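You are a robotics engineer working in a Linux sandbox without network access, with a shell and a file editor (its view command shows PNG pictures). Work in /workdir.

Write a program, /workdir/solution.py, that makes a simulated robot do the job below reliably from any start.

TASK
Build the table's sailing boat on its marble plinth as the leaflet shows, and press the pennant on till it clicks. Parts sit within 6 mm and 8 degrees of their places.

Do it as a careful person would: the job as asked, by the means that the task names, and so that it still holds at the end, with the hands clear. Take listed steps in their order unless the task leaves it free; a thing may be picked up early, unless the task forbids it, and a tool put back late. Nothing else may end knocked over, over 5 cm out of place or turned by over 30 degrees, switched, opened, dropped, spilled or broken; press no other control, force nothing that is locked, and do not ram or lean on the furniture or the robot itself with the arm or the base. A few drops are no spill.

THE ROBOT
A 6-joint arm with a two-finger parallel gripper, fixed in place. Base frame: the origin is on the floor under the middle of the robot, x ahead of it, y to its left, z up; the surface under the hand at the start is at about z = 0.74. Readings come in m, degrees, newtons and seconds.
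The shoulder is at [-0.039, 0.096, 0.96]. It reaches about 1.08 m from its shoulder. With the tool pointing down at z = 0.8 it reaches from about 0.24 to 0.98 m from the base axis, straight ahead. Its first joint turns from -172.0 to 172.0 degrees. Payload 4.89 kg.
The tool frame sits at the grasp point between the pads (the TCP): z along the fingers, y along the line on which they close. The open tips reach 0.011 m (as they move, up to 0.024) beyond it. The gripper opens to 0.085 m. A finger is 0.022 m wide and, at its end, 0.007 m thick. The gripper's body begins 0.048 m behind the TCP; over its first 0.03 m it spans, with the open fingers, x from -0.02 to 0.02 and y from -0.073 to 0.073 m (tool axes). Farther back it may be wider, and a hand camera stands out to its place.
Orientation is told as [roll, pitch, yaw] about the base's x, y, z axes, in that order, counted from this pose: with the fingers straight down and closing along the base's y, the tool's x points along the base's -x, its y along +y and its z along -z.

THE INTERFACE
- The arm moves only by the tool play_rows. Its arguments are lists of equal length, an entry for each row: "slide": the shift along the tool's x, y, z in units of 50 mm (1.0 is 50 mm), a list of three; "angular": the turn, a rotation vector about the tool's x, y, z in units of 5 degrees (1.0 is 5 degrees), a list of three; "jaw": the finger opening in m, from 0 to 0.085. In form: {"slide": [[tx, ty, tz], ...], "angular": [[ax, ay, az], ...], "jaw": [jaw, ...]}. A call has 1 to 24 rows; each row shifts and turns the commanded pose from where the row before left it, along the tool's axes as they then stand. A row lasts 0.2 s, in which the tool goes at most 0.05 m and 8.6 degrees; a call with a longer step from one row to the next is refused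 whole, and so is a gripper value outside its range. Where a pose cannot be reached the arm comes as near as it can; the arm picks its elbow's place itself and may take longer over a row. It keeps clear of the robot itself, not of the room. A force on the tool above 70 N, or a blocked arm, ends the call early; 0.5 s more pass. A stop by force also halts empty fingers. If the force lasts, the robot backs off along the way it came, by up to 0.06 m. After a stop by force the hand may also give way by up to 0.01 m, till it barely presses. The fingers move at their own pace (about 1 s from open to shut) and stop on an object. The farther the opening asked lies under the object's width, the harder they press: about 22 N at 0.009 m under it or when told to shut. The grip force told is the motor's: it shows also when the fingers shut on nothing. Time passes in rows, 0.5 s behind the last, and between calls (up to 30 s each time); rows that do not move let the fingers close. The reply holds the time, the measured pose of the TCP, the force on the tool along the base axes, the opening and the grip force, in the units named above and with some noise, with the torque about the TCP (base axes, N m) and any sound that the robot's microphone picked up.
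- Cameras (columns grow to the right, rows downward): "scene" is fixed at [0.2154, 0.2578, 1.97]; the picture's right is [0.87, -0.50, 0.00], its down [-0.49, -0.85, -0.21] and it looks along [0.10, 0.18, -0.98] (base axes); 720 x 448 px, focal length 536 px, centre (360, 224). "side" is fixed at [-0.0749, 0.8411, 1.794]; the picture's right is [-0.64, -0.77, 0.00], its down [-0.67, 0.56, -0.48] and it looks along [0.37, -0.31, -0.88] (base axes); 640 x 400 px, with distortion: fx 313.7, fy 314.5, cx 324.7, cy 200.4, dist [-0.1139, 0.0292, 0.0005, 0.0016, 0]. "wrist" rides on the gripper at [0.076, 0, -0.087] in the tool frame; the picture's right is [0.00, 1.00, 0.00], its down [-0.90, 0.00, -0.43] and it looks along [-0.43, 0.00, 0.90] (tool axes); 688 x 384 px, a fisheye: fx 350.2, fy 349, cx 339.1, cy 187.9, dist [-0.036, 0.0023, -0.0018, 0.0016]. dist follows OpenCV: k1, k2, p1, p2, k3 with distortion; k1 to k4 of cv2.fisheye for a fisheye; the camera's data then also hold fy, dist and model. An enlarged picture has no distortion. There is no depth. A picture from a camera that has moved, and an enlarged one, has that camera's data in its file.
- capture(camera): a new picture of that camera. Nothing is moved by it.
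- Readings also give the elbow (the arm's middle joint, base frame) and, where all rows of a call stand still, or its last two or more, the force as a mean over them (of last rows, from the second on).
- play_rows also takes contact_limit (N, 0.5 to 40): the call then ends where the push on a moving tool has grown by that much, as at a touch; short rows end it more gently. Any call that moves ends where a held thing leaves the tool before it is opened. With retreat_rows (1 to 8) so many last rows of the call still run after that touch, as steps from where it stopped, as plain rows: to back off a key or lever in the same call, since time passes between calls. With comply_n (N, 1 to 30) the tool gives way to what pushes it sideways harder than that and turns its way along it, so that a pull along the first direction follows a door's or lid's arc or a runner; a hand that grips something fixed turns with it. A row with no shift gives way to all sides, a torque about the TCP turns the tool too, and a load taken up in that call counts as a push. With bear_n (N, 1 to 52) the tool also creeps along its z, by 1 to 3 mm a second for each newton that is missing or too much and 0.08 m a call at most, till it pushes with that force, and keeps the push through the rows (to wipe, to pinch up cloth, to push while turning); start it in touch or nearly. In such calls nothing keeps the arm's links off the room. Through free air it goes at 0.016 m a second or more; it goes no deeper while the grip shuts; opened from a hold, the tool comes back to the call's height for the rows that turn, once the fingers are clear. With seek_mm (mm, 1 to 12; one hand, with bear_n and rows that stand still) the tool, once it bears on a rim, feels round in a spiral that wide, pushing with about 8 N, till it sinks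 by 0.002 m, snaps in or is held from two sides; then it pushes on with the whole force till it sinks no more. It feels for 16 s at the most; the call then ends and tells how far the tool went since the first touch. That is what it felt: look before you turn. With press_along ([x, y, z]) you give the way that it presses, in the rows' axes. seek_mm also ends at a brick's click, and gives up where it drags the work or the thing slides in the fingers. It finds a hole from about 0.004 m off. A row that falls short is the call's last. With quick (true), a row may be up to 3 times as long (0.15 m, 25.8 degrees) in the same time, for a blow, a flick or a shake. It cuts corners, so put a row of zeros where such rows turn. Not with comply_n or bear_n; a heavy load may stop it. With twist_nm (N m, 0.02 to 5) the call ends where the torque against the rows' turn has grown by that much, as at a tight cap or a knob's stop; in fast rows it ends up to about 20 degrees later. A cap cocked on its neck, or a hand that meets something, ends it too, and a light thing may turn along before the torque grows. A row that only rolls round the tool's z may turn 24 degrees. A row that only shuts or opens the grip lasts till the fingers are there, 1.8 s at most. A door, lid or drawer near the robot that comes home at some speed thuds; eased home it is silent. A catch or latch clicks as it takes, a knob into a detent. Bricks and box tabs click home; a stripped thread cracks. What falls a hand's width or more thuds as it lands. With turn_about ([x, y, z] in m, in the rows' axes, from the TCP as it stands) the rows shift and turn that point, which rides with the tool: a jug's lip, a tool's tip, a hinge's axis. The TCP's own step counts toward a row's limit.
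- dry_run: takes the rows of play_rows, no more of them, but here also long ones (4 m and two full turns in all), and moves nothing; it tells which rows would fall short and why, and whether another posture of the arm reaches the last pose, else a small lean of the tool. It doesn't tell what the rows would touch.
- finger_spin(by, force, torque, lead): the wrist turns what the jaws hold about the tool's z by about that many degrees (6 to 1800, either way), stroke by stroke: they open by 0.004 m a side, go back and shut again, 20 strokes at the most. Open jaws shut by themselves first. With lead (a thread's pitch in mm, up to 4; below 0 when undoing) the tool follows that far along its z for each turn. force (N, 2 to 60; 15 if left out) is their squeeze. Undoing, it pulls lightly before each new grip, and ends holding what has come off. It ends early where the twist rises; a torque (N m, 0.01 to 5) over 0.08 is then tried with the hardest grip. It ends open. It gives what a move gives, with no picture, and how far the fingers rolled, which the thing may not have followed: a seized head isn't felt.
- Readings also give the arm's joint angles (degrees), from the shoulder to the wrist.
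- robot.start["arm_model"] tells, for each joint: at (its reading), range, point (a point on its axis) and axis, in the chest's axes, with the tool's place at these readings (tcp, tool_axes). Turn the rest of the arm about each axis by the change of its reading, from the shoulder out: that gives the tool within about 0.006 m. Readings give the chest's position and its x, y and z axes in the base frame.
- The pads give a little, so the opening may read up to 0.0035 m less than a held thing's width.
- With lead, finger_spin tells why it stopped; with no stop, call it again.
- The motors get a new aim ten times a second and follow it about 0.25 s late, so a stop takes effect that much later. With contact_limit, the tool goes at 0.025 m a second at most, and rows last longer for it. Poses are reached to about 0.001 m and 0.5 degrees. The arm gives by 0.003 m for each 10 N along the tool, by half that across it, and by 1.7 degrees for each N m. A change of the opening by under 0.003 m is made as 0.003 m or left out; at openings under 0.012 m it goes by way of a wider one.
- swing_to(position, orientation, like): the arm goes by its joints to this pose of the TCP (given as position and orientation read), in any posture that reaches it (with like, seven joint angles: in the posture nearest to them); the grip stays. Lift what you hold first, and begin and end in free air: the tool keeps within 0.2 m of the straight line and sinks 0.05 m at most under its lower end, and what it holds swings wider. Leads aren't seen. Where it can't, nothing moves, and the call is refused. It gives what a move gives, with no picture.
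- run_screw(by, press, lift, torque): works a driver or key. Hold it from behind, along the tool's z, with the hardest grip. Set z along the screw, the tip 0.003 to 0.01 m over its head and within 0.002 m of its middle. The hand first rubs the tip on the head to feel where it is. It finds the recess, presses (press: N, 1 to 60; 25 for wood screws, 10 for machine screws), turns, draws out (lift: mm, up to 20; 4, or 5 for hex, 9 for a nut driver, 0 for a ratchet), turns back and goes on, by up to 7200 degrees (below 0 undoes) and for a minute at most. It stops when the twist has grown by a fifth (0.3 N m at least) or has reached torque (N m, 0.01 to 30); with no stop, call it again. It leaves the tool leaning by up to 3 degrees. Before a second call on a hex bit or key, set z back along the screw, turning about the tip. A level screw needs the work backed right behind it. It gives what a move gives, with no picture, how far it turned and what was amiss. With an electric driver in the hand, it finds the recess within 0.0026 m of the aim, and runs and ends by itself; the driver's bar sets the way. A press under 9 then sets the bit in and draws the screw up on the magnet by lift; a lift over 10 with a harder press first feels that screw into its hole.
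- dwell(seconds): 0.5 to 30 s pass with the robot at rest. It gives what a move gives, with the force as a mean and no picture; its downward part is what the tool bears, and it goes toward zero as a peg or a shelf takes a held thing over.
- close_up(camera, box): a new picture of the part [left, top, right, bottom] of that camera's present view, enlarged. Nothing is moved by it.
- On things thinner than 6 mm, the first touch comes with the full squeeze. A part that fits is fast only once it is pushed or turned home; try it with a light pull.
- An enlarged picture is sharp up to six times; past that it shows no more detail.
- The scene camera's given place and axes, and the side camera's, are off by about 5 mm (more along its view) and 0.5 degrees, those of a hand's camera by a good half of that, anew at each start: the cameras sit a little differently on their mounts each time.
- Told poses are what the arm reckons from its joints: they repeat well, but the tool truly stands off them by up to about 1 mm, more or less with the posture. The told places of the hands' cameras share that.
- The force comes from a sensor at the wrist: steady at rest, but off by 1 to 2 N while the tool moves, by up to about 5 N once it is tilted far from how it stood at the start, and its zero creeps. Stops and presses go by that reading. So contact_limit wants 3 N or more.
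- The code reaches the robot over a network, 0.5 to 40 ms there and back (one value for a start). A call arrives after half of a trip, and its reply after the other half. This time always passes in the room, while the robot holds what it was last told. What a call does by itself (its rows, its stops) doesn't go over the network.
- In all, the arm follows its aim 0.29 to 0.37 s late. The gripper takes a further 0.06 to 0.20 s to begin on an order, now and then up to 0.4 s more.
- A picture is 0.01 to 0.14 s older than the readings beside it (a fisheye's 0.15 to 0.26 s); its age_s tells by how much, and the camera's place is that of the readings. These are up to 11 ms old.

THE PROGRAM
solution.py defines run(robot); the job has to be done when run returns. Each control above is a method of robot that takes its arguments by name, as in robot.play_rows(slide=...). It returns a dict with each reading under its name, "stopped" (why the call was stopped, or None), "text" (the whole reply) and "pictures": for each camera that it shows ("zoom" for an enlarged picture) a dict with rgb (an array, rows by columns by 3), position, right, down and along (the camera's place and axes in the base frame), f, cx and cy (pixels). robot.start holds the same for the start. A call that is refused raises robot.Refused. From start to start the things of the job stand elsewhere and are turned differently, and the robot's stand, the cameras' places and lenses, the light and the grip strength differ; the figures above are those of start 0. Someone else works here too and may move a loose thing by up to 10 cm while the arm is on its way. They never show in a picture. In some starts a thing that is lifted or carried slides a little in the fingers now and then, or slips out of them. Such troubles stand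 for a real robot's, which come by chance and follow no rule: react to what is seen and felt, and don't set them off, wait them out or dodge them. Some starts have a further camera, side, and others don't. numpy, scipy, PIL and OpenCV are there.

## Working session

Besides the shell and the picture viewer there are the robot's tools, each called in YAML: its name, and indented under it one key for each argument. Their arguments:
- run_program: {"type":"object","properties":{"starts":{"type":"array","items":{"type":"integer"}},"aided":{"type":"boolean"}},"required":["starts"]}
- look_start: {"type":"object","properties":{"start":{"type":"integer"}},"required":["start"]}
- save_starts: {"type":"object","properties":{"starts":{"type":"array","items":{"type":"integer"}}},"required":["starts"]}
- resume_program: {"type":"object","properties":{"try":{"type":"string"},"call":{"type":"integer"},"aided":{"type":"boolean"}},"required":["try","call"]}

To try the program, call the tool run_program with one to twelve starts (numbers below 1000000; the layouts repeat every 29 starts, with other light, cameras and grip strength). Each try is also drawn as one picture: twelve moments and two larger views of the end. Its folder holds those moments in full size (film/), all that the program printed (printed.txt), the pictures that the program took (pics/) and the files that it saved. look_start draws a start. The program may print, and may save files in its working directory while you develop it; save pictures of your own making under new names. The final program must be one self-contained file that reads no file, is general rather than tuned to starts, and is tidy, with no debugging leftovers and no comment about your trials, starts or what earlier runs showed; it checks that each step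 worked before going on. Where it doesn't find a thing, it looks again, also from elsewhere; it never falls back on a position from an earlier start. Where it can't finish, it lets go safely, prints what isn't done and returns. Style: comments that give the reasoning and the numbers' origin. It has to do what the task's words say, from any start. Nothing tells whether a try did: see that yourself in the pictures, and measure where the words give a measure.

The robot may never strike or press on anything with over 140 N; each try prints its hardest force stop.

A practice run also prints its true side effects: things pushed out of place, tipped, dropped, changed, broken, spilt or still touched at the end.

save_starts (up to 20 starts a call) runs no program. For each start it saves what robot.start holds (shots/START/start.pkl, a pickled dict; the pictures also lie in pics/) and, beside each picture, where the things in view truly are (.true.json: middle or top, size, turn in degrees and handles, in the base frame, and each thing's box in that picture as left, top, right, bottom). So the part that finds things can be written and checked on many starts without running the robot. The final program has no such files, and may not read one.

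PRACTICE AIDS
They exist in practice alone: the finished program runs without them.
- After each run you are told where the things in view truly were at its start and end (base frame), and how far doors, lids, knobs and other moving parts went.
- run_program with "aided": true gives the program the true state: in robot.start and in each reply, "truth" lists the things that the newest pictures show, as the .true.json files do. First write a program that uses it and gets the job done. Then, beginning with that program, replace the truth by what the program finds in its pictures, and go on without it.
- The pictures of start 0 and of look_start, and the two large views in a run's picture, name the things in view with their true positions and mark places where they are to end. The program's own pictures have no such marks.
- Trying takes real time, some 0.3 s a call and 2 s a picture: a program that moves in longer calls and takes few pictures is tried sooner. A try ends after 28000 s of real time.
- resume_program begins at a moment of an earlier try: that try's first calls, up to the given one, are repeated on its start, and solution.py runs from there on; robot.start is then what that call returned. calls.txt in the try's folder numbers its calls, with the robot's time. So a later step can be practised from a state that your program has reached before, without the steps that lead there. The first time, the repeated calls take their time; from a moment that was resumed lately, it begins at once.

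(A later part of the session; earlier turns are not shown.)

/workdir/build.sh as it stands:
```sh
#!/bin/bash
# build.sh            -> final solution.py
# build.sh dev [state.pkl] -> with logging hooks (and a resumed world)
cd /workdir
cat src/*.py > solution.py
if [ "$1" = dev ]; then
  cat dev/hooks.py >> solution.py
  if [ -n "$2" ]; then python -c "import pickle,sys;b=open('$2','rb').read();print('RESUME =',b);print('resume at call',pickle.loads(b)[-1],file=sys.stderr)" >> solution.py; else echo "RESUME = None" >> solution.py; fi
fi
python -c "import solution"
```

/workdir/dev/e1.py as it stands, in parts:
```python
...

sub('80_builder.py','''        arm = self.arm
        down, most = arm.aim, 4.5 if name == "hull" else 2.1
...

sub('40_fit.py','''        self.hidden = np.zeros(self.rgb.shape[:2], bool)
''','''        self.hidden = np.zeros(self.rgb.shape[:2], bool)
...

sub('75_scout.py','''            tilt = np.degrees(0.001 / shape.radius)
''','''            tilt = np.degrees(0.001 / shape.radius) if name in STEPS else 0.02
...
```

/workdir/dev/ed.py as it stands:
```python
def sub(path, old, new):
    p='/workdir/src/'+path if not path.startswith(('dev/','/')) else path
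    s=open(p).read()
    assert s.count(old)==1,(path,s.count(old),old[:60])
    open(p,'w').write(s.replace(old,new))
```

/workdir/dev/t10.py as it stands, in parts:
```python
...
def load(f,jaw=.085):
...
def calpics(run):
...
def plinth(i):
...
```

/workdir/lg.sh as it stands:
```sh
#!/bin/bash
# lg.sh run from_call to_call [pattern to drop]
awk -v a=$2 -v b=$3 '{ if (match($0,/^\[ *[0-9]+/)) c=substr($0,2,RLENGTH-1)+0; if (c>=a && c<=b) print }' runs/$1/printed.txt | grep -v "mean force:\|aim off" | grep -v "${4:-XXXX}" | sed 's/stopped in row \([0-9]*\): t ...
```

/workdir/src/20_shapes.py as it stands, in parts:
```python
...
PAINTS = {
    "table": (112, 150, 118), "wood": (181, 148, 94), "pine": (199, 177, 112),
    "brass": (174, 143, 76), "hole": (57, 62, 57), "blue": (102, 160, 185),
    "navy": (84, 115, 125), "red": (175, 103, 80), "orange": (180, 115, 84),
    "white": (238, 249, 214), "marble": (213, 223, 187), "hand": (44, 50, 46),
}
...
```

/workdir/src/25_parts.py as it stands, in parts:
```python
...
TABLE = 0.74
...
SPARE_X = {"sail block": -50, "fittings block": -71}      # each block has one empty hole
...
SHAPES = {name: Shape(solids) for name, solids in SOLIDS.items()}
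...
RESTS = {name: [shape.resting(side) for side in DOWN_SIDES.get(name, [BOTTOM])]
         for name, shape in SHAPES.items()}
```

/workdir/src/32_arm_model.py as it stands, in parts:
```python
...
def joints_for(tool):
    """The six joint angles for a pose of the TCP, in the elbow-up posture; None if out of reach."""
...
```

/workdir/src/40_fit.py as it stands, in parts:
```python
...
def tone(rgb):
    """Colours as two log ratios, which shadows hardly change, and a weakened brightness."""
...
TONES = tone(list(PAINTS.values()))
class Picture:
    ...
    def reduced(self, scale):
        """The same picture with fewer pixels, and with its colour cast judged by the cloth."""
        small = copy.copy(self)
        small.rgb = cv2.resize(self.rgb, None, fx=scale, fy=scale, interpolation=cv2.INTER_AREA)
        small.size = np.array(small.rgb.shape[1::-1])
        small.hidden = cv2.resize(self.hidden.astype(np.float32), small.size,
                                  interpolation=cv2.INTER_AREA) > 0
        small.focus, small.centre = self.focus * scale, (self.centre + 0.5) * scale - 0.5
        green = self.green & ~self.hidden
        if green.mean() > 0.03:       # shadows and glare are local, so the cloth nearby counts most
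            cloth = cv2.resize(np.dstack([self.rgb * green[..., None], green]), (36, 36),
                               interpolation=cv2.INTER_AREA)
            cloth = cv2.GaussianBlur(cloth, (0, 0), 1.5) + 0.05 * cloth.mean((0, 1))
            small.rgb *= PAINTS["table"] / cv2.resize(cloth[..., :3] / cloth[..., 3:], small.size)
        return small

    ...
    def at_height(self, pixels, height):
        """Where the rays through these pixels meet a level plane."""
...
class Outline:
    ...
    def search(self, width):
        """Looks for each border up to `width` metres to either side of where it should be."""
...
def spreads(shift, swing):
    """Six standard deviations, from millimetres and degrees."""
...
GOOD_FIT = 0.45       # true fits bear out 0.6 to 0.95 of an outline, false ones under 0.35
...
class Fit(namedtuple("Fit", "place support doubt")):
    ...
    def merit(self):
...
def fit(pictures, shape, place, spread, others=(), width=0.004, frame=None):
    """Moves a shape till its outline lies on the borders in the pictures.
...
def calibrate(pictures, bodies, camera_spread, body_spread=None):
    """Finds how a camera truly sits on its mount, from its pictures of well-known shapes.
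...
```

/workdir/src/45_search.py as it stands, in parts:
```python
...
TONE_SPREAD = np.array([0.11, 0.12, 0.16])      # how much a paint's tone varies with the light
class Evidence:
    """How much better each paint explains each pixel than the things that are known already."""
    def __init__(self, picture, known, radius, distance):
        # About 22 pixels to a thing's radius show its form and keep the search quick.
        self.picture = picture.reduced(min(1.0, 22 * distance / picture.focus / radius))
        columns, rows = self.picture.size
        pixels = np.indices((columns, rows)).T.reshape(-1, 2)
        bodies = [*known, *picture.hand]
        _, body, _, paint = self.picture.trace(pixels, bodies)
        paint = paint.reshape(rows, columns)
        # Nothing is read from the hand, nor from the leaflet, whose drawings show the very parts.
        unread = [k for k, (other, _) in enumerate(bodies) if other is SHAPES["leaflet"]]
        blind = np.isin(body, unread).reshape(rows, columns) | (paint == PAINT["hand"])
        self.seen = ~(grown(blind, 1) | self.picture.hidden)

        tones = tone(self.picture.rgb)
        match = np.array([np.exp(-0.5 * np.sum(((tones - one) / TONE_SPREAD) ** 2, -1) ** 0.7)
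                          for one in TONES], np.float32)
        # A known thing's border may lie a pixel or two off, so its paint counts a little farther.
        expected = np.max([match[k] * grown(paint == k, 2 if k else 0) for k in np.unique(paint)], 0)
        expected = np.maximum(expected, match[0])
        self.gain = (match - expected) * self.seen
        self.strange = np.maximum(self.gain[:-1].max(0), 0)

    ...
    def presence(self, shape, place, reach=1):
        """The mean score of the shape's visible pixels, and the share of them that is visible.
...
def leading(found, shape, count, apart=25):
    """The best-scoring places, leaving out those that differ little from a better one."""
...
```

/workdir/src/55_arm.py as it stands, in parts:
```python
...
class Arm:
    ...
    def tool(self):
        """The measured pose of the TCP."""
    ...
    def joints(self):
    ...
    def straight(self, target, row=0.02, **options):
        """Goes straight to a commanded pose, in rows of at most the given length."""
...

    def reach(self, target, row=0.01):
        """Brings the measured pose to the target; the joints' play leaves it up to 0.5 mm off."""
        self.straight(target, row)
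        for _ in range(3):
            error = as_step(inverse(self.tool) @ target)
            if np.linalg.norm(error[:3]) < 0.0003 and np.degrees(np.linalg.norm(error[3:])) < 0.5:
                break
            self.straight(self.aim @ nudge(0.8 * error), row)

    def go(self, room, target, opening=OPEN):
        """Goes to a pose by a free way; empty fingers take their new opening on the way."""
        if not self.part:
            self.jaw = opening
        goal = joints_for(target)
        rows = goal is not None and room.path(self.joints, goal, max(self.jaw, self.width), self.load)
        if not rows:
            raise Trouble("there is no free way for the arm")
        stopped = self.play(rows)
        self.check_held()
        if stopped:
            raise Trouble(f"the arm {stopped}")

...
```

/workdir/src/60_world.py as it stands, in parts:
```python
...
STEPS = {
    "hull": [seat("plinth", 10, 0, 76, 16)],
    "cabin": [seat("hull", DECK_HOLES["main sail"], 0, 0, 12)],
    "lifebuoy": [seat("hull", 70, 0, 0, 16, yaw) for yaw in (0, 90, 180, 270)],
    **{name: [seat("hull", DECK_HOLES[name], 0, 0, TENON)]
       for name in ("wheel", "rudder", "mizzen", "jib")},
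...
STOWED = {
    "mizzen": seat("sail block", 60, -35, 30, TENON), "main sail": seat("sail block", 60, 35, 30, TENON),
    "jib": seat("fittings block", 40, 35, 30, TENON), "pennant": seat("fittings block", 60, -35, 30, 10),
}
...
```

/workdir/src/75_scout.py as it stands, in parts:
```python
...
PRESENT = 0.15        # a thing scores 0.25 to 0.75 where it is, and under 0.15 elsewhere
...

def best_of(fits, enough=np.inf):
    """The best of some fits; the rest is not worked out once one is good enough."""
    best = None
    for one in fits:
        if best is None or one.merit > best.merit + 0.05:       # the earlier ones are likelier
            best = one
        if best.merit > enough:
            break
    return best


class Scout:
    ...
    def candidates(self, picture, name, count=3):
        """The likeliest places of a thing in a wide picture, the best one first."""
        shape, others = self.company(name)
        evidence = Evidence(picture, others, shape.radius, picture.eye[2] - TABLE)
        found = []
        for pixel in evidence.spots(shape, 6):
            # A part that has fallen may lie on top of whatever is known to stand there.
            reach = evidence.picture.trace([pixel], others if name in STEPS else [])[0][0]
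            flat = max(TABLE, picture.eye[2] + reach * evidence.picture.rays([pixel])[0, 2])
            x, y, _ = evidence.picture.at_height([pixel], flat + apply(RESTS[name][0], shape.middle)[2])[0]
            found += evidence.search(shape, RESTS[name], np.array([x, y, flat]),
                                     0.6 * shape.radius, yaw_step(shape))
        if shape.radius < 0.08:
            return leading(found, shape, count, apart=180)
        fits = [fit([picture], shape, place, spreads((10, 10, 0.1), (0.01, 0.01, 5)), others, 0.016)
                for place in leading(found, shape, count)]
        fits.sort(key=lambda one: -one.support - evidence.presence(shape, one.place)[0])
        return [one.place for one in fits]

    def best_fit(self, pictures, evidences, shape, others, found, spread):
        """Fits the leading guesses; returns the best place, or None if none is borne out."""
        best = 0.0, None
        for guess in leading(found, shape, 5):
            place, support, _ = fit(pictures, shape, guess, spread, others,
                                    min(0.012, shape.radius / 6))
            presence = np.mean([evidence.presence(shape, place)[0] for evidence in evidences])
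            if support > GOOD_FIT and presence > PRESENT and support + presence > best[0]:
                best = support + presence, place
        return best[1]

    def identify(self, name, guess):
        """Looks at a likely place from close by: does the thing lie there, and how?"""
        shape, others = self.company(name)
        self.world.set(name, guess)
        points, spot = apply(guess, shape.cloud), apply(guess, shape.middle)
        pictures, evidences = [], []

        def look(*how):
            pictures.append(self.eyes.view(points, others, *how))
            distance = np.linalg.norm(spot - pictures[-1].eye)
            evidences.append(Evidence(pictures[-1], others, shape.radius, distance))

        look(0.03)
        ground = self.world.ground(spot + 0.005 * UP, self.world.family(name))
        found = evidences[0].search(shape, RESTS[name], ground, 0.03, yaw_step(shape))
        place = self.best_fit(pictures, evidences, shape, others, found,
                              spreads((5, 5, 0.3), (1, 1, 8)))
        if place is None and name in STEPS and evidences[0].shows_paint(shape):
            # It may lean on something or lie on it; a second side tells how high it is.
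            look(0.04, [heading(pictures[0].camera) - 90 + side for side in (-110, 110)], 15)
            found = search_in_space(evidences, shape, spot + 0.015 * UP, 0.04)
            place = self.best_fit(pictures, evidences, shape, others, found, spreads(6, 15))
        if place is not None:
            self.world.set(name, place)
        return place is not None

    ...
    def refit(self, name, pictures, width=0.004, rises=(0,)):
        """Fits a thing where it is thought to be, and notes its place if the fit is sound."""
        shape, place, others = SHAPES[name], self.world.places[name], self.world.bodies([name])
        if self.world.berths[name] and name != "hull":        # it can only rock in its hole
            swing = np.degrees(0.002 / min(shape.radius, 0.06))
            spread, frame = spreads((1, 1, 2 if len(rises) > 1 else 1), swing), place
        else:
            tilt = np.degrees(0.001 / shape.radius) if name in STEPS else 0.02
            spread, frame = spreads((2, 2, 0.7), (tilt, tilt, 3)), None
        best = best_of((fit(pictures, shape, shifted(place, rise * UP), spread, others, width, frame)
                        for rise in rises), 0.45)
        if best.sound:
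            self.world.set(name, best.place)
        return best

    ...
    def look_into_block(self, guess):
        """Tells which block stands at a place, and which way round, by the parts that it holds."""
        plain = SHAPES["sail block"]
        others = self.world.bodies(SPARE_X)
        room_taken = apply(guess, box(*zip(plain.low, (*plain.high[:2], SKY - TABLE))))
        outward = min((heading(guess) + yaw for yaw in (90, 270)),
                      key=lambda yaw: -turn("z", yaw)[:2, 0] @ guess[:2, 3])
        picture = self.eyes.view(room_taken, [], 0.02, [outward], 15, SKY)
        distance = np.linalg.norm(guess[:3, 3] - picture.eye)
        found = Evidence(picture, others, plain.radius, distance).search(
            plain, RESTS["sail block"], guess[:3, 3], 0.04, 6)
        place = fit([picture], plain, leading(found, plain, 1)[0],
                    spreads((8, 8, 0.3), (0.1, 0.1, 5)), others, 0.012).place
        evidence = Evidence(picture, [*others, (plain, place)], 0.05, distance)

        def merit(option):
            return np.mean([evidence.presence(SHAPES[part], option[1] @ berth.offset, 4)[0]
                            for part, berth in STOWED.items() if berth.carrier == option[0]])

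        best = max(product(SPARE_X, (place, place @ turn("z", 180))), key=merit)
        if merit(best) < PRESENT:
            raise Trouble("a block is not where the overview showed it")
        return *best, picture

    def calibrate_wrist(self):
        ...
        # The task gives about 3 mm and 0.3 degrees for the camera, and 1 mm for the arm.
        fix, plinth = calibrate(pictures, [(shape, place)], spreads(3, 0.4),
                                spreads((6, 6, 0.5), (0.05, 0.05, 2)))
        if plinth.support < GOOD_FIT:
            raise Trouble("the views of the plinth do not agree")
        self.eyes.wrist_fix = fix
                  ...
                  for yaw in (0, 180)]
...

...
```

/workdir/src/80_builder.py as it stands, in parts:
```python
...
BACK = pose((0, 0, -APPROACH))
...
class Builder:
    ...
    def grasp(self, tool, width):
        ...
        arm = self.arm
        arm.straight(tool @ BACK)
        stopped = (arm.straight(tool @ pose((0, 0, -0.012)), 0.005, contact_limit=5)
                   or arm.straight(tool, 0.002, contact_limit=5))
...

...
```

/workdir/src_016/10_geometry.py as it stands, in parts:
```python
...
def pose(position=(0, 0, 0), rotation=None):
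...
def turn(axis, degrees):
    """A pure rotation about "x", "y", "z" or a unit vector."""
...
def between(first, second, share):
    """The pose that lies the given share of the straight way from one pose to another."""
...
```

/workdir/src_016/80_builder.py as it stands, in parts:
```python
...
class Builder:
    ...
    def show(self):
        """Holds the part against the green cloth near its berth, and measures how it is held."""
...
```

```bash
cd /workdir/dev; cat > e2.py <<'EOF'
from ed import sub
sub('55_arm.py','''        if not self.part:
            self.jaw = opening
        goal = joints_for(target)
''','''        if not self.part:
            self.jaw = opening
        # `aim` drifts off the true commanded pose. A measured turn is good to 0.5 degrees only,
        # so it counts half.
        self.aim = pose(self.tool[:3, 3], between(self.aim, self.tool, 0.5)[:3, :3])
        goal = joints_for(target)
''')
sub('80_builder.py','''        arm.straight(tool @ BACK)
        stopped =''','''        arm.reach(tool @ BACK, 0.02, 0.001)
        stopped =''')
sub('55_arm.py','''    def reach(self, target, row=0.01):
        """Brings the measured pose to the target; the joints' play leaves it up to 0.5 mm off."""
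''','''    def reach(self, target, row=0.01, within=0.0003):
        """Brings the measured pose to the target, making up for the play in the joints."""
''')
sub('55_arm.py','np.linalg.norm(error[:3]) < 0.0003 and','np.linalg.norm(error[:3]) < within and')
sub('75_scout.py','''def best_of(fits''','''def lying(name, shift, yaw):
    """The spreads for a thing on a flat. A part may rock by 1 mm; the plinth and blocks cannot."""
    rise = 1.0 if name in STEPS else 0.05
    tilt = np.degrees(rise / 1000 / SHAPES[name].radius)
    return spreads((shift, shift, rise / 2), (tilt, tilt, yaw))


def best_of(fits''')
sub('75_scout.py','''        place = self.best_fit(pictures, evidences, shape, others, found,
                              spreads((5, 5, 0.3), (1, 1, 8)))
''','''        place = self.best_fit(pictures, evidences, shape, others, found, lying(name, 5, 8))
''')
sub('75_scout.py','''            tilt = np.degrees(0.001 / shape.radius) if name in STEPS else 0.02
            spread, frame = spreads((2, 2, 0.7), (tilt, tilt, 3)), None
''','''            spread, frame = lying(name, 2, 3), None
''')
sub('75_scout.py','''        place = fit([picture], plain, leading(found, plain, 1)[0],
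                    spreads((8, 8, 0.3), (0.1, 0.1, 5)), others, 0.012).place
''','''        place = fit([picture], plain, leading(found, plain, 1)[0], lying("sail block", 8, 5),
                    others, 0.012).place
''')
sub('75_scout.py','''        best = max(product(SPARE_X, (place, place @ turn("z", 180))), key=merit)
        if merit(best) < PRESENT:
''','''        *_, second, best = sorted(product(SPARE_X, (place, place @ turn("z", 180))), key=merit)
        if merit(best) - merit(second) < 0.25:        # the true one leads by 0.5 or more
''')
sub('75_scout.py','''        fix, plinth = calibrate(pictures, [(shape, place)], spreads(3, 0.4),
                                spreads((6, 6, 0.5), (0.05, 0.05, 2)))
        if plinth.support < GOOD_FIT:
''','''        fix, plinth = calibrate(pictures, [(shape, place)], spreads(3, 0.4), lying("plinth", 6, 2))
        if plinth.support < 0.6:      # views that agree bear out 0.85 of the outline or more
''')
sub('75_scout.py','''spreads((10, 10, 0.1), (0.01, 0.01, 5)), others, 0.016)''','''spreads((10, 10, 0.1), (0.01, 0.01, 5)), others, 0.016)''')
sub('40_fit.py','''        green = self.green & ~self.hidden
        if green.mean() > 0.03: ''','''        small.ceiling = np.full_like(small.rgb, 255)      # where each colour channel is cut off
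        green = self.green & ~self.hidden
        if green.mean() > 0.03: ''')
sub('40_fit.py','''            small.rgb *= PAINTS["table"] / cv2.resize(cloth[..., :3] / cloth[..., 3:], small.size)
''','''            balance = PAINTS["table"] / cv2.resize(cloth[..., :3] / cloth[..., 3:], small.size)
            small.rgb *= balance
            small.ceiling *= balance
''')
sub('45_search.py','''        tones = tone(self.picture.rgb)
        match = np.array([np.exp(-0.5 * np.sum(((tones - one) / TONE_SPREAD) ** 2, -1) ** 0.7)
                          for one in TONES], np.float32)
''','''        tones, ceiling = tone(self.picture.rgb), self.picture.ceiling

        def likeness(colours):
            return np.exp(-0.5 * np.sum(((tones - tone(colours)) / TONE_SPREAD) ** 2, -1) ** 0.7)

        # A bright side that is overexposed loses its colour, so it is compared as it would show.
        colours = np.array(list(PAINTS.values()))
        overexposed = np.any(self.picture.rgb > 0.96 * ceiling, axis=2)
        match = np.array([likeness(colour) for colour in colours], np.float32)
        for one, colour in zip(match[1:], colours[1:]):
            np.maximum(one, overexposed * likeness(np.minimum(1.4 * colour, ceiling)), out=one)
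''')
EOF
PYTHONPATH=. python e2.py; cat > t11.py <<'EOF'
from t10 import *
for run,blk,pl in (('019_start9','sail block',None),):
  for f in calpics(run)[-2:]:
    p=load(f); plain=SHAPES['sail block']
    g=p.at_height([(344,300)],TABLE)[0]; d=np.linalg.norm(g-p.eye)
    found=Evidence(p,[],plain.radius,d).search(plain,RESTS['sail block'],g,.08,6)
    place=fit([p],plain,leading(found,plain,1)[0],lying('sail block',8,5),[],.012).place
    ev=Evidence(p,[(plain,place)],.05,d)
    for b,pl in product(SPARE_X,(place,place@turn('z',180))):
        print(b,[round(ev.presence(SHAPES[part],pl@berth.offset,4)[0],2) for part,berth in STOWED.items() if berth.carrier==b])
EOF
python t11.py; head -20 t3.py t4.py t5.py | cut -c1-150; grep -a "presence mizz.*jib" ../runs/01[89]*/printed.txt | cut -c1-190
```

```text
sail block [-0.28, -0.29]
sail block [-0.48, -0.51]
fittings block [-0.22, -0.34]
fittings block [0.53, 0.3]
sail block [0.0, 0.53]
sail block [-0.56, -0.34]
fittings block [-0.38, -0.25]
fittings block [-0.33, -0.57]
==> t3.py <==
from lib import *
def q6(s): return np.delete(s['joint angles'],2)
ims=[]
for i in map(int,sys.argv[1:]):
    s=start(i); th=truth(i); p=Picture(s['pictures']['scene']); p.hidden=arm_mask(p,q6(s),.085); arm=p.hidden.copy()
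    tb=table_outline(p); m=np.zeros(p.hidden.shape,np.uint8); cv2.fillConvexPoly(m,tb,1); p.hidden|=m==0
    known=[]; out=[]; t0=time.time()
    for name in ('leaflet','hull','plinth','sail block','fittings block','cabin','lifebuoy','rudder','wheel'):
        sh=SHAPES[name]; ev=Evidence(p,sh,known,p.eye[2]-TABLE); res=[]
        for px in ev.spots(6 if sh.radius<.1 else 3):
            spot=ev.picture.at_height([px],TABLE+RESTS[name][0][2,3]*0+min(sh.high[2]-sh.low[2],.02)*.5 if name!='leaflet' else .85)[0]; spot[2]=TABLE
            res.append(ev.search(spot,RESTS[name][:3 if name=='rudder' else 1],sh.radius*.6,15)[0])
        res.sort(key=lambda r:-r[0]); pl=res[0][1]
        if sh.radius>.1:
            spot=apply(pl,sh.middle); spot[2]=TABLE; pl=ev.search(spot,RESTS[name][:1],sh.radius*.2,5)[0][1]
            pl,q=fit([p],sh,pl,spreads((10,10,.1),(.01,.01,5)),known,.012)
        else: q=0
        known.append((sh,pl)); c=apply(pl,sh.middle)
        t=th.get(name); e=np.linalg.norm(c[:2]-t['centre'][:2])*1e3 if t else -1
        if 'block' in name: e=min([np.linalg.norm(c[:2]-th[n]['centre'][:2])*1e3 for n in th if 'block' in n]+[999])

==> t4.py <==
from lib import *
def q6(s): return np.delete(s['joint angles'],2)
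D={}; L={}
for i in range(20):
    s=start(i); th=truth(i); p=Picture(s['pictures']['scene']); p.hidden=arm_mask(p,q6(s),.085); arm=p.hidden.copy()
    tb=table_outline(p); m=np.zeros(p.hidden.shape,np.uint8); cv2.fillConvexPoly(m,tb,1); p.hidden|=m==0
    known=[]; BIG=Evidence(p,SHAPES['lifebuoy'],[],1.2)
    for name in ('leaflet','hull','plinth','sail block','fittings block','cabin','lifebuoy','rudder','wheel'):
        sh=SHAPES[name]; ev=Evidence(p,sh,known,p.eye[2]-TABLE); res=[]
        for px in ev.spots(6 if sh.radius<.1 else 3):
            spot=ev.picture.at_height([px],TABLE+.01 if name!='leaflet' else .85)[0]; spot[2]=TABLE
            res.append(ev.search(spot,RESTS[name][:3 if name=='rudder' else 1],sh.radius*.6,15)[0])
        res.sort(key=lambda r:-r[0]); pl=res[0][1]
        if sh.radius>.1:
            spot=apply(pl,sh.middle); spot[2]=TABLE; pl=ev.search(spot,RESTS[name][:1],sh.radius*.2,5)[0][1]
            pl,q=fit([p],sh,pl,spreads((10,10,.1),(.01,.01,5)),known,.012)
        known.append((sh,pl)); c=apply(pl,sh.middle); t=th.get(name)
        if 0:
            h=p.hidden; p.hidden=arm; r=[]
            for d in range(100,200,10):

==> t5.py <==
# builds approximate worlds of the saved starts
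from lib import *
print(CAMERA)
W={}
for i in range(20):
    s=start(i); th=truth(i); p=Picture(s['pictures']['scene']); p.hidden=arm_mask(p,np.delete(s['joint angles'],2),.085)
    tb=table_outline(p); m=np.zeros(p.hidden.shape,np.uint8); cv2.fillConvexPoly(m,tb,1); p.hidden|=m==0
    known=[]; F=[]
    for name in ('leaflet','plinth','sail block','fittings block','hull','cabin','lifebuoy','rudder','wheel'):
        sh=SHAPES[name]; ev=Evidence(p,known,sh.radius,p.eye[2]-TABLE); res=[]
        for px in ev.spots(sh,4):
            spot=ev.picture.at_height([px],TABLE+.01 if name!='leaflet' else .85)[0]; spot[2]=TABLE
            res+=ev.search(sh,RESTS[name][:3 if name=='rudder' else 1],spot,sh.radius*.6,6 if sh.radius>.1 else 15)
        c=leading(res,sh,3)
        if sh.radius>.1:
            c=[fit([p],sh,x,spreads((10,10,.1),(.01,.01,5)),known,.016) for x in c]; pl=max(c,key=lambda a:a[1]+ev.presence(sh,a[0])[0])[0]
        else: pl=c[0]
        known.append((sh,pl)); F.append((name,pl,ev.presence(sh,pl)))
    F={n:(pl,pr) for n,pl,pr in F}
    off=np.r_[np.array(th['hull']['centre'][:2])-apply(F['hull'][0],SHAPES['hull'].middle)[:2],0]
../runs/018_start2/printed.txt:[  6    17]  presence mizz -0.02/1.0, main 0.32/1.0, mizz -0.63/1.0, main -0.39/1.0, jib -0.51/1.0, penn -0.17/1.0, jib -0.37/1.0, penn -0.44/1.0, mizz -0.02/1
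../runs/018_start2/printed.txt:[  9    23]  presence mizz -0.44/1.0, main -0.55/1.0, mizz -0.47/1.0, main -0.46/1.0, jib 0.05/1.0, penn 0.25/1.0, jib -0.53/1.0, penn -0.44/1.0, jib 0.05/1.0,
../runs/018_start3/printed.txt:[  6    14]  presence mizz 0.21/1.0, main 0.54/1.0, mizz -0.65/1.0, main -0.50/1.0, jib -0.48/1.0, penn -0.26/1.0, jib -0.41/1.0, penn -0.58/1.0, mizz 0.21/1.0
../runs/018_start3/printed.txt:[  9    20]  presence mizz -0.47/1.0, main -0.62/1.0, mizz -0.37/1.0, main -0.51/1.0, jib -0.42/1.0, penn -0.62/1.0, jib 0.55/1.0, penn 0.13/1.0, jib 0.55/1.0,
../runs/018_start4/printed.txt:[  6    16]  presence mizz -0.62/1.0, main -0.59/1.0, mizz 0.29/1.0, main 0.42/1.0, jib -0.41/1.0, penn -0.54/1.0, jib -0.48/1.0, penn -0.48/1.0, mizz 0.29/1.0
../runs/018_start4/printed.txt:[  9    21]  presence mizz -0.48/1.0, main -0.60/1.0, mizz -0.42/1.0, main -0.53/1.0, jib -0.56/1.0, penn -0.42/1.0, jib 0.40/1.0, penn 0.29/1.0, jib 0.40/1.0,
../runs/018_start5/printed.txt:[  6    14]  presence mizz -0.50/1.0, main -0.50/1.0, mizz -0.44/1.0, main -0.54/1.0, jib -0.58/1.0, penn -0.43/1.0, jib 0.55/1.0, penn 0.24/1.0, jib 0.55/1.0,
../runs/018_start5/printed.txt:[  9    18]  presence mizz -0.62/1.0, main -0.66/1.0, mizz 0.25/1.0, main 0.45/0.9, jib -0.48/1.0, penn -0.55/1.0, jib -0.49/1.0, penn -0.53/1.0, mizz 0.25/1.0
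../runs/019_start10/printed.txt:[  6    14]  presence mizz -0.44/1.0, main -0.52/1.0, mizz -0.50/1.0, main -0.53/1.0, jib 0.66/1.0, penn 0.32/1.0, jib -0.55/1.0, penn -0.43/1.0, jib 0.66/1.0
../runs/019_start10/printed.txt:[  9    19]  presence mizz -0.63/1.0, main -0.60/1.0, mizz 0.31/1.0, main 0.32/1.0, jib -0.48/1.0, penn -0.56/1.0, jib -0.53/1.0, penn -0.44/1.0, mizz 0.31/1.
../runs/019_start3/printed.txt:[  6    14]  presence mizz -0.66/1.0, main -0.50/1.0, mizz 0.22/1.0, main 0.54/1.0, jib -0.40/1.0, penn -0.59/1.0, jib -0.48/1.0, penn -0.26/1.0, mizz 0.22/1.0
../runs/019_start3/printed.txt:[  9    19]  presence mizz -0.46/1.0, main -0.62/1.0, mizz -0.36/1.0, main -0.51/1.0, jib -0.42/1.0, penn -0.63/1.0, jib 0.55/1.0, penn 0.14/1.0, jib 0.55/1.0,
../runs/019_start3/printed.txt:[ 37    93]  presence mizz -0.64/1.0, main -0.47/1.0, mizz 0.20/1.0, main 0.53/1.0, jib -0.40/1.0, penn -0.56/1.0, jib -0.48/1.0, penn -0.22/1.0, mizz 0.20/1.0
../runs/019_start3/printed.txt:[ 40    98]  presence mizz -0.46/1.0, main -0.62/1.0, mizz -0.38/1.0, main -0.51/1.0, jib -0.43/1.0, penn -0.61/1.0, jib 0.50/1.0, penn 0.12/1.0, jib 0.50/1.0,
../runs/019_start3/printed.txt:[ 67   164]  presence mizz 0.19/1.0, main 0.54/1.0, mizz -0.63/1.0, main -0.47/1.0, jib -0.48/1.0, penn -0.24/1.0, jib -0.40/1.0, penn -0.56/1.0, mizz 0.19/1.0
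../runs/019_start3/printed.txt:[ 70   168]  presence mizz -0.46/1.0, main -0.62/1.0, mizz -0.37/1.0, main -0.52/1.0, jib -0.42/1.0, penn -0.61/1.0, jib 0.50/1.0, penn 0.10/1.0, jib 0.50/1.0,
../runs/019_start3/printed.txt:[ 98   241]  presence mizz 0.19/1.0, main 0.54/1.0, mizz -0.65/1.0, main -0.47/1.0, jib -0.49/1.0, penn -0.26/1.0, jib -0.40/1.0, penn -0.55/1.0, mizz 0.19/1.0
../runs/019_start3/printed.txt:[101   246]  presence mizz -0.45/1.0, main -0.61/1.0, mizz -0.38/1.0, main -0.51/1.0, jib -0.42/1.0, penn -0.61/1.0, jib 0.49/1.0, penn 0.11/1.0, jib 0.49/1.0,
../runs/019_start6/printed.txt:[  6    14]  presence mizz -0.51/1.0, main -0.61/1.0, mizz -0.36/1.0, main -0.54/1.0, jib -0.41/1.0, penn -0.57/1.0, jib 0.69/1.0, penn 0.22/1.0, jib 0.69/1.0,
../runs/019_start6/printed.txt:[  9    18]  presence mizz -0.62/1.0, main -0.61/1.0, mizz 0.35/1.0, main 0.46/1.0, jib -0.37/1.0, penn -0.60/1.0, jib -0.40/1.0, penn -0.42/1.0, mizz 0.35/1.0
../runs/019_start7/printed.txt:[  9    20]  presence mizz -0.45/1.0, main -0.56/1.0, mizz -0.25/1.0, main -0.28/1.0, jib 0.04/1.0, penn 0.23/1.0, jib -0.47/1.0, penn -0.29/1.0, jib 0.04/1.0,
../runs/019_start7/printed.txt:[ 15    36]  presence mizz -0.43/1.0, main -0.52/1.0, mizz -0.32/1.0, main -0.41/1.0, jib 0.08/1.0, penn 0.19/1.0, jib -0.42/1.0, penn -0.31/1.0, jib 0.08/1.0,
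../runs/019_start7/printed.txt:[ 18    47]  presence mizz -0.47/1.0, main -0.55/1.0, mizz -0.22/1.0, main -0.39/1.0, jib 0.14/1.0, penn 0.25/1.0, jib -0.55/1.0, penn -0.38/1.0, jib 0.14/1.0,
../runs/019_start7/printed.txt:[ 21    52]  presence mizz -0.62/1.0, main -0.62/1.0, mizz 0.23/1.0, main 0.40/0.9, jib -0.46/1.0, penn -0.60/1.0, jib -0.47/1.0, penn -0.39/1.0, mizz 0.23/1.0
../runs/019_start8/printed.txt:[  6    16]  presence mizz -0.50/1.0, main -0.58/1.0, mizz -0.32/1.0, main -0.53/1.0, jib -0.40/1.0, penn -0.48/1.0, jib 0.52/1.0, penn 0.21/1.0, jib 0.52/1.0,
../runs/019_start8/printed.txt:[  9    21]  presence mizz -0.66/1.0, main -0.31/1.0, mizz 0.33/1.0, main 0.24/1.0, jib -0.41/1.0, penn -0.37/1.0, jib -0.55/1.0, penn -0.39/1.0, mizz 0.33/1.0
../runs/019_start9/printed.txt:[  6    15]  presence mizz -0.46/1.0, main -0.52/1.0, mizz -0.56/1.0, main -0.52/1.0, jib -0.47/1.0, penn -0.54/1.0, jib 0.64/1.0, penn 0.26/1.0, jib 0.64/1.0,
../runs/019_start9/printed.txt:[ 12    24]  presence mizz -0.24/1.0, main 0.44/1.0, mizz -0.59/1.0, main -0.27/1.0, jib -0.40/1.0, penn -0.19/1.0, jib -0.40/1.0, penn -0.32/1.0, mizz -0.24/1
../runs/019_start9/printed.txt:[ 15    35]  presence mizz -0.45/1.0, main -0.54/1.0, mizz -0.56/1.0, main -0.52/1.0, jib -0.49/1.0, penn -0.61/1.0, jib 0.65/1.0, penn 0.27/1.0, jib 0.65/1.0,
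../runs/019_start9/printed.txt:[ 21    47]  presence mizz -0.19/1.0, main 0.46/1.0, mizz -0.59/1.0, main -0.33/1.0, jib -0.40/1.0, penn -0.16/1.0, jib -0.43/1.0, penn -0.40/1.0, mizz -0.19/1
../runs/019_start9/printed.txt:[ 24    59]  presence mizz -0.43/1.0, main -0.48/1.0, mizz -0.54/1.0, main -0.51/1.0, jib -0.41/1.0, penn -0.43/1.0, jib 0.55/1.0, penn 0.25/1.0, jib 0.55/1.0,
../runs/019_start9/printed.txt:[ 30    68]  presence mizz -0.17/1.0, main 0.45/1.0, mizz -0.59/1.0, main -0.36/1.0, jib -0.40/1.0, penn -0.14/1.0, jib -0.43/1.0, penn -0.43/1.0, mizz -0.17/1
../runs/019_start9/printed.txt:[ 33    79]  presence mizz -0.42/1.0, main -0.46/1.0, mizz -0.53/1.0, main -0.50/1.0, jib -0.39/1.0, penn -0.39/1.0, jib 0.52/1.0, penn 0.25/1.0, jib 0.52/1.0,
../runs/019_start9/printed.txt:[ 37    87] presence mizz -0.21/1.0, main 0.45/1.0, mizz -0.59/1.0, main -0.33/1.0, jib -0.40/1.0, penn -0.17/1.0, jib -0.43/1.0, penn -0.38/1.0, mizz -0.21/1.
```

```bash
cd /workdir/dev; cat > e3.py <<'EOF'
from ed import sub
sub('75_scout.py','''< 0.25:        # the true one leads by 0.5 or more''','''< 0.2:         # the true one leads by 0.4 or more''')
sub('75_scout.py','''            if support > GOOD_FIT and presence > PRESENT and support + presence > best[0]:
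                best = support + presence, place
''','''            # Glare, or wood behind wood, lowers the presence; a fine outline makes up for that.
            merit = support + presence
            if support > GOOD_FIT and (presence > PRESENT or merit > 0.85) and merit > best[0]:
                best = merit, place
''')
EOF
PYTHONPATH=. python e3.py; cd ..; ./build.sh dev; python -c "import solution"; ./lg.sh 019_start6 336 378 | awk '/study$/{n=0} /fit#/{n++; if(n>3) next} /take_aim/{n=-5} {print}' | cut -c1-140
```

```text
[337   520]   feel [-0.31 -0.18 -0.18] [ 639.9 -661.9  852.1] 0.0081
[337   520]  take_aim 0.35
[340   524]   fit#110 jib q=0.45 d=0.30 moved [ 0.06  0.52 -0.05] [ 0.69 -0.11 -0.15] err [ 0.44 -3.9   1.51]
[340   524]   fit#111 hull q=0.17 d=0.80 moved [-0.04  0.63 -0.35] [-0.    0.    0.07] err [ 0.16  0.03 -1.09]
[340   524]   relocate hull
[340   524]    measure hull 0.008
[348   541]     fit#112 hull q=0.68 d=0.31 moved [0.12 1.07 1.25] [ 0.04  0.11 -0.07] err [ 0.61 -0.1   0.5 ]
[348   541]     fit#113 hull q=0.68 d=0.41 moved [ 0.04  1.08 -3.7 ] [ 0.06  0.12 -0.07] err [ 0.62 -0.02  0.56]
[348   541]     fit#114 hull q=0.28 d=0.82 moved [-1.76 -4.25 -0.59] [ 0.53  0.03 -0.56] err [-4.58  1.75  8.67]
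[348   541]     fit#115 hull q=0.26 d=0.78 moved [-1.27 -2.36  0.62] [ 0.4  -0.07  0.27] err [-2.72  1.24 -5.11]
[348   541]     fit#116 hull q=0.03 d=0.96 moved [-0.21 -2.59  0.25] [ 0.01 -0.05  0.07] err [-3.05  0.19 15.51]
[348   541]    measure -> True
[348   541]  take_aim -> False
[348   541]  study
[352   550]   fit#117 jib q=0.75 d=0.26 moved [-2.26 -0.07 -0.05] [-0.35 -2.82 -0.17] err [ 1.05 -1.45  0.79]
[352   550]   fit#118 jib q=0.76 d=0.33 moved [-1.15 -0.35  5.52] [ 0.13 -2.78 -0.21] err [-0.98 -1.29 -1.11]
[352   550]   fit#119 jib q=0.72 d=0.32 moved [5.   0.06 1.46] [ 0.66 -2.65 -0.03] err [ 0.72 -2.27 -0.8 ]
[352   550]  study -> True
[352   550]  take_aim 0.44999999999999996
[356   560]   fit#153 jib q=0.70 d=0.50 moved [ 0.24 -0.17 -0.04] [-0.31 -0.23  0.11] err [ 0.67  0.8  -0.27]
[356   560]  take_aim -> False
[356   560]  study
[361   570]   fit#154 jib q=0.66 d=0.31 moved [-0.21 -0.96 -0.16] [-1.96 -0.15  0.45] err [ 0.33 -1.53  0.34]
[361   570]   fit#155 jib q=0.66 d=0.32 moved [-0.5  -1.07  6.61] [-1.62 -0.18  0.37] err [-0.08 -2.54 -0.7 ]
[361   570]   fit#156 jib q=0.69 d=0.29 moved [ 7.1  -1.29  1.07] [-0.73 -0.25  1.36] err [ 0.6  -2.37 -2.22]
[361   570]  study -> True
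[361   570]  take_aim 0.55
[365   581]   fit#190 jib q=0.16 d=0.71 moved [ 0.13  0.9  -0.04] [ 1.23 -0.14 -1.39] err [-0.31  2.13 -1.58]
[365   581]  take_aim -> False
[365   581]  study
[370   591]   fit#191 jib q=0.70 d=0.28 moved [0.52 0.12 1.36] [ 0.21  0.01 -0.91] err [ 1.   -1.6  -1.07]
[370   591]   fit#192 jib q=0.68 d=0.29 moved [1.51 0.03 7.05] [ 0.18 -0.01 -0.88] err [-1.03 -2.03 -2.22]
[370   591]   fit#193 jib q=0.68 d=0.29 moved [ 7.85 -0.01  2.55] [ 0.22 -0.   -0.89] err [ 0.33 -2.87 -1.78]
[370   591]  study -> True
[370   591]  take_aim 0.65
[374   601]   fit#227 jib q=0.13 d=0.77 moved [ 0.05  0.76 -0.02] [ 1.41 -0.08  0.64] err [-1.13  1.66  0.09]
[374   601]  take_aim -> False
[374   601]  study
[378   610]   fit#228 jib q=0.82 d=0.15 moved [ 0.06  0.06 -0.52] [0.   0.14 0.01] err [ 1.62 -1.12 -1.09]
[378   610]  study -> True
[378   610]  take_aim 0.75
```

```bash
cd /workdir; python mont.py v/a.jpg 2 0.9 runs/019_start6/f110_jib.jpg runs/019_start6/f111_hull.jpg runs/019_start6/f153_jib.jpg runs/019_start6/f190_jib.jpg; python mont.py v/b.jpg 1 0.9 runs/019_start6/f112_hull.jpg runs/019_start6/f154_jib.jpg; cat mont.py
```

```text
import sys
from PIL import Image
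def mont(out, files, cols=2, scale=1.0):
    ims=[Image.open(f).convert('RGB') if isinstance(f,str) else Image.fromarray(f) for f in files]
    ims=[i.resize((int(i.width*scale),int(i.height*scale)),Image.LANCZOS) if scale!=1 else i for i in ims]
    w=max(i.width for i in ims);h=max(i.height for i in ims)
    rows=(len(ims)+cols-1)//cols
    M=Image.new('RGB',(w*cols,h*rows))
    for k,i in enumerate(ims): M.paste(i,((k%cols)*w,(k//cols)*h))
    M.save(out)
if __name__=='__main__':
    mont(sys.argv[1],sys.argv[4:],int(sys.argv[2]),float(sys.argv[3]))
```

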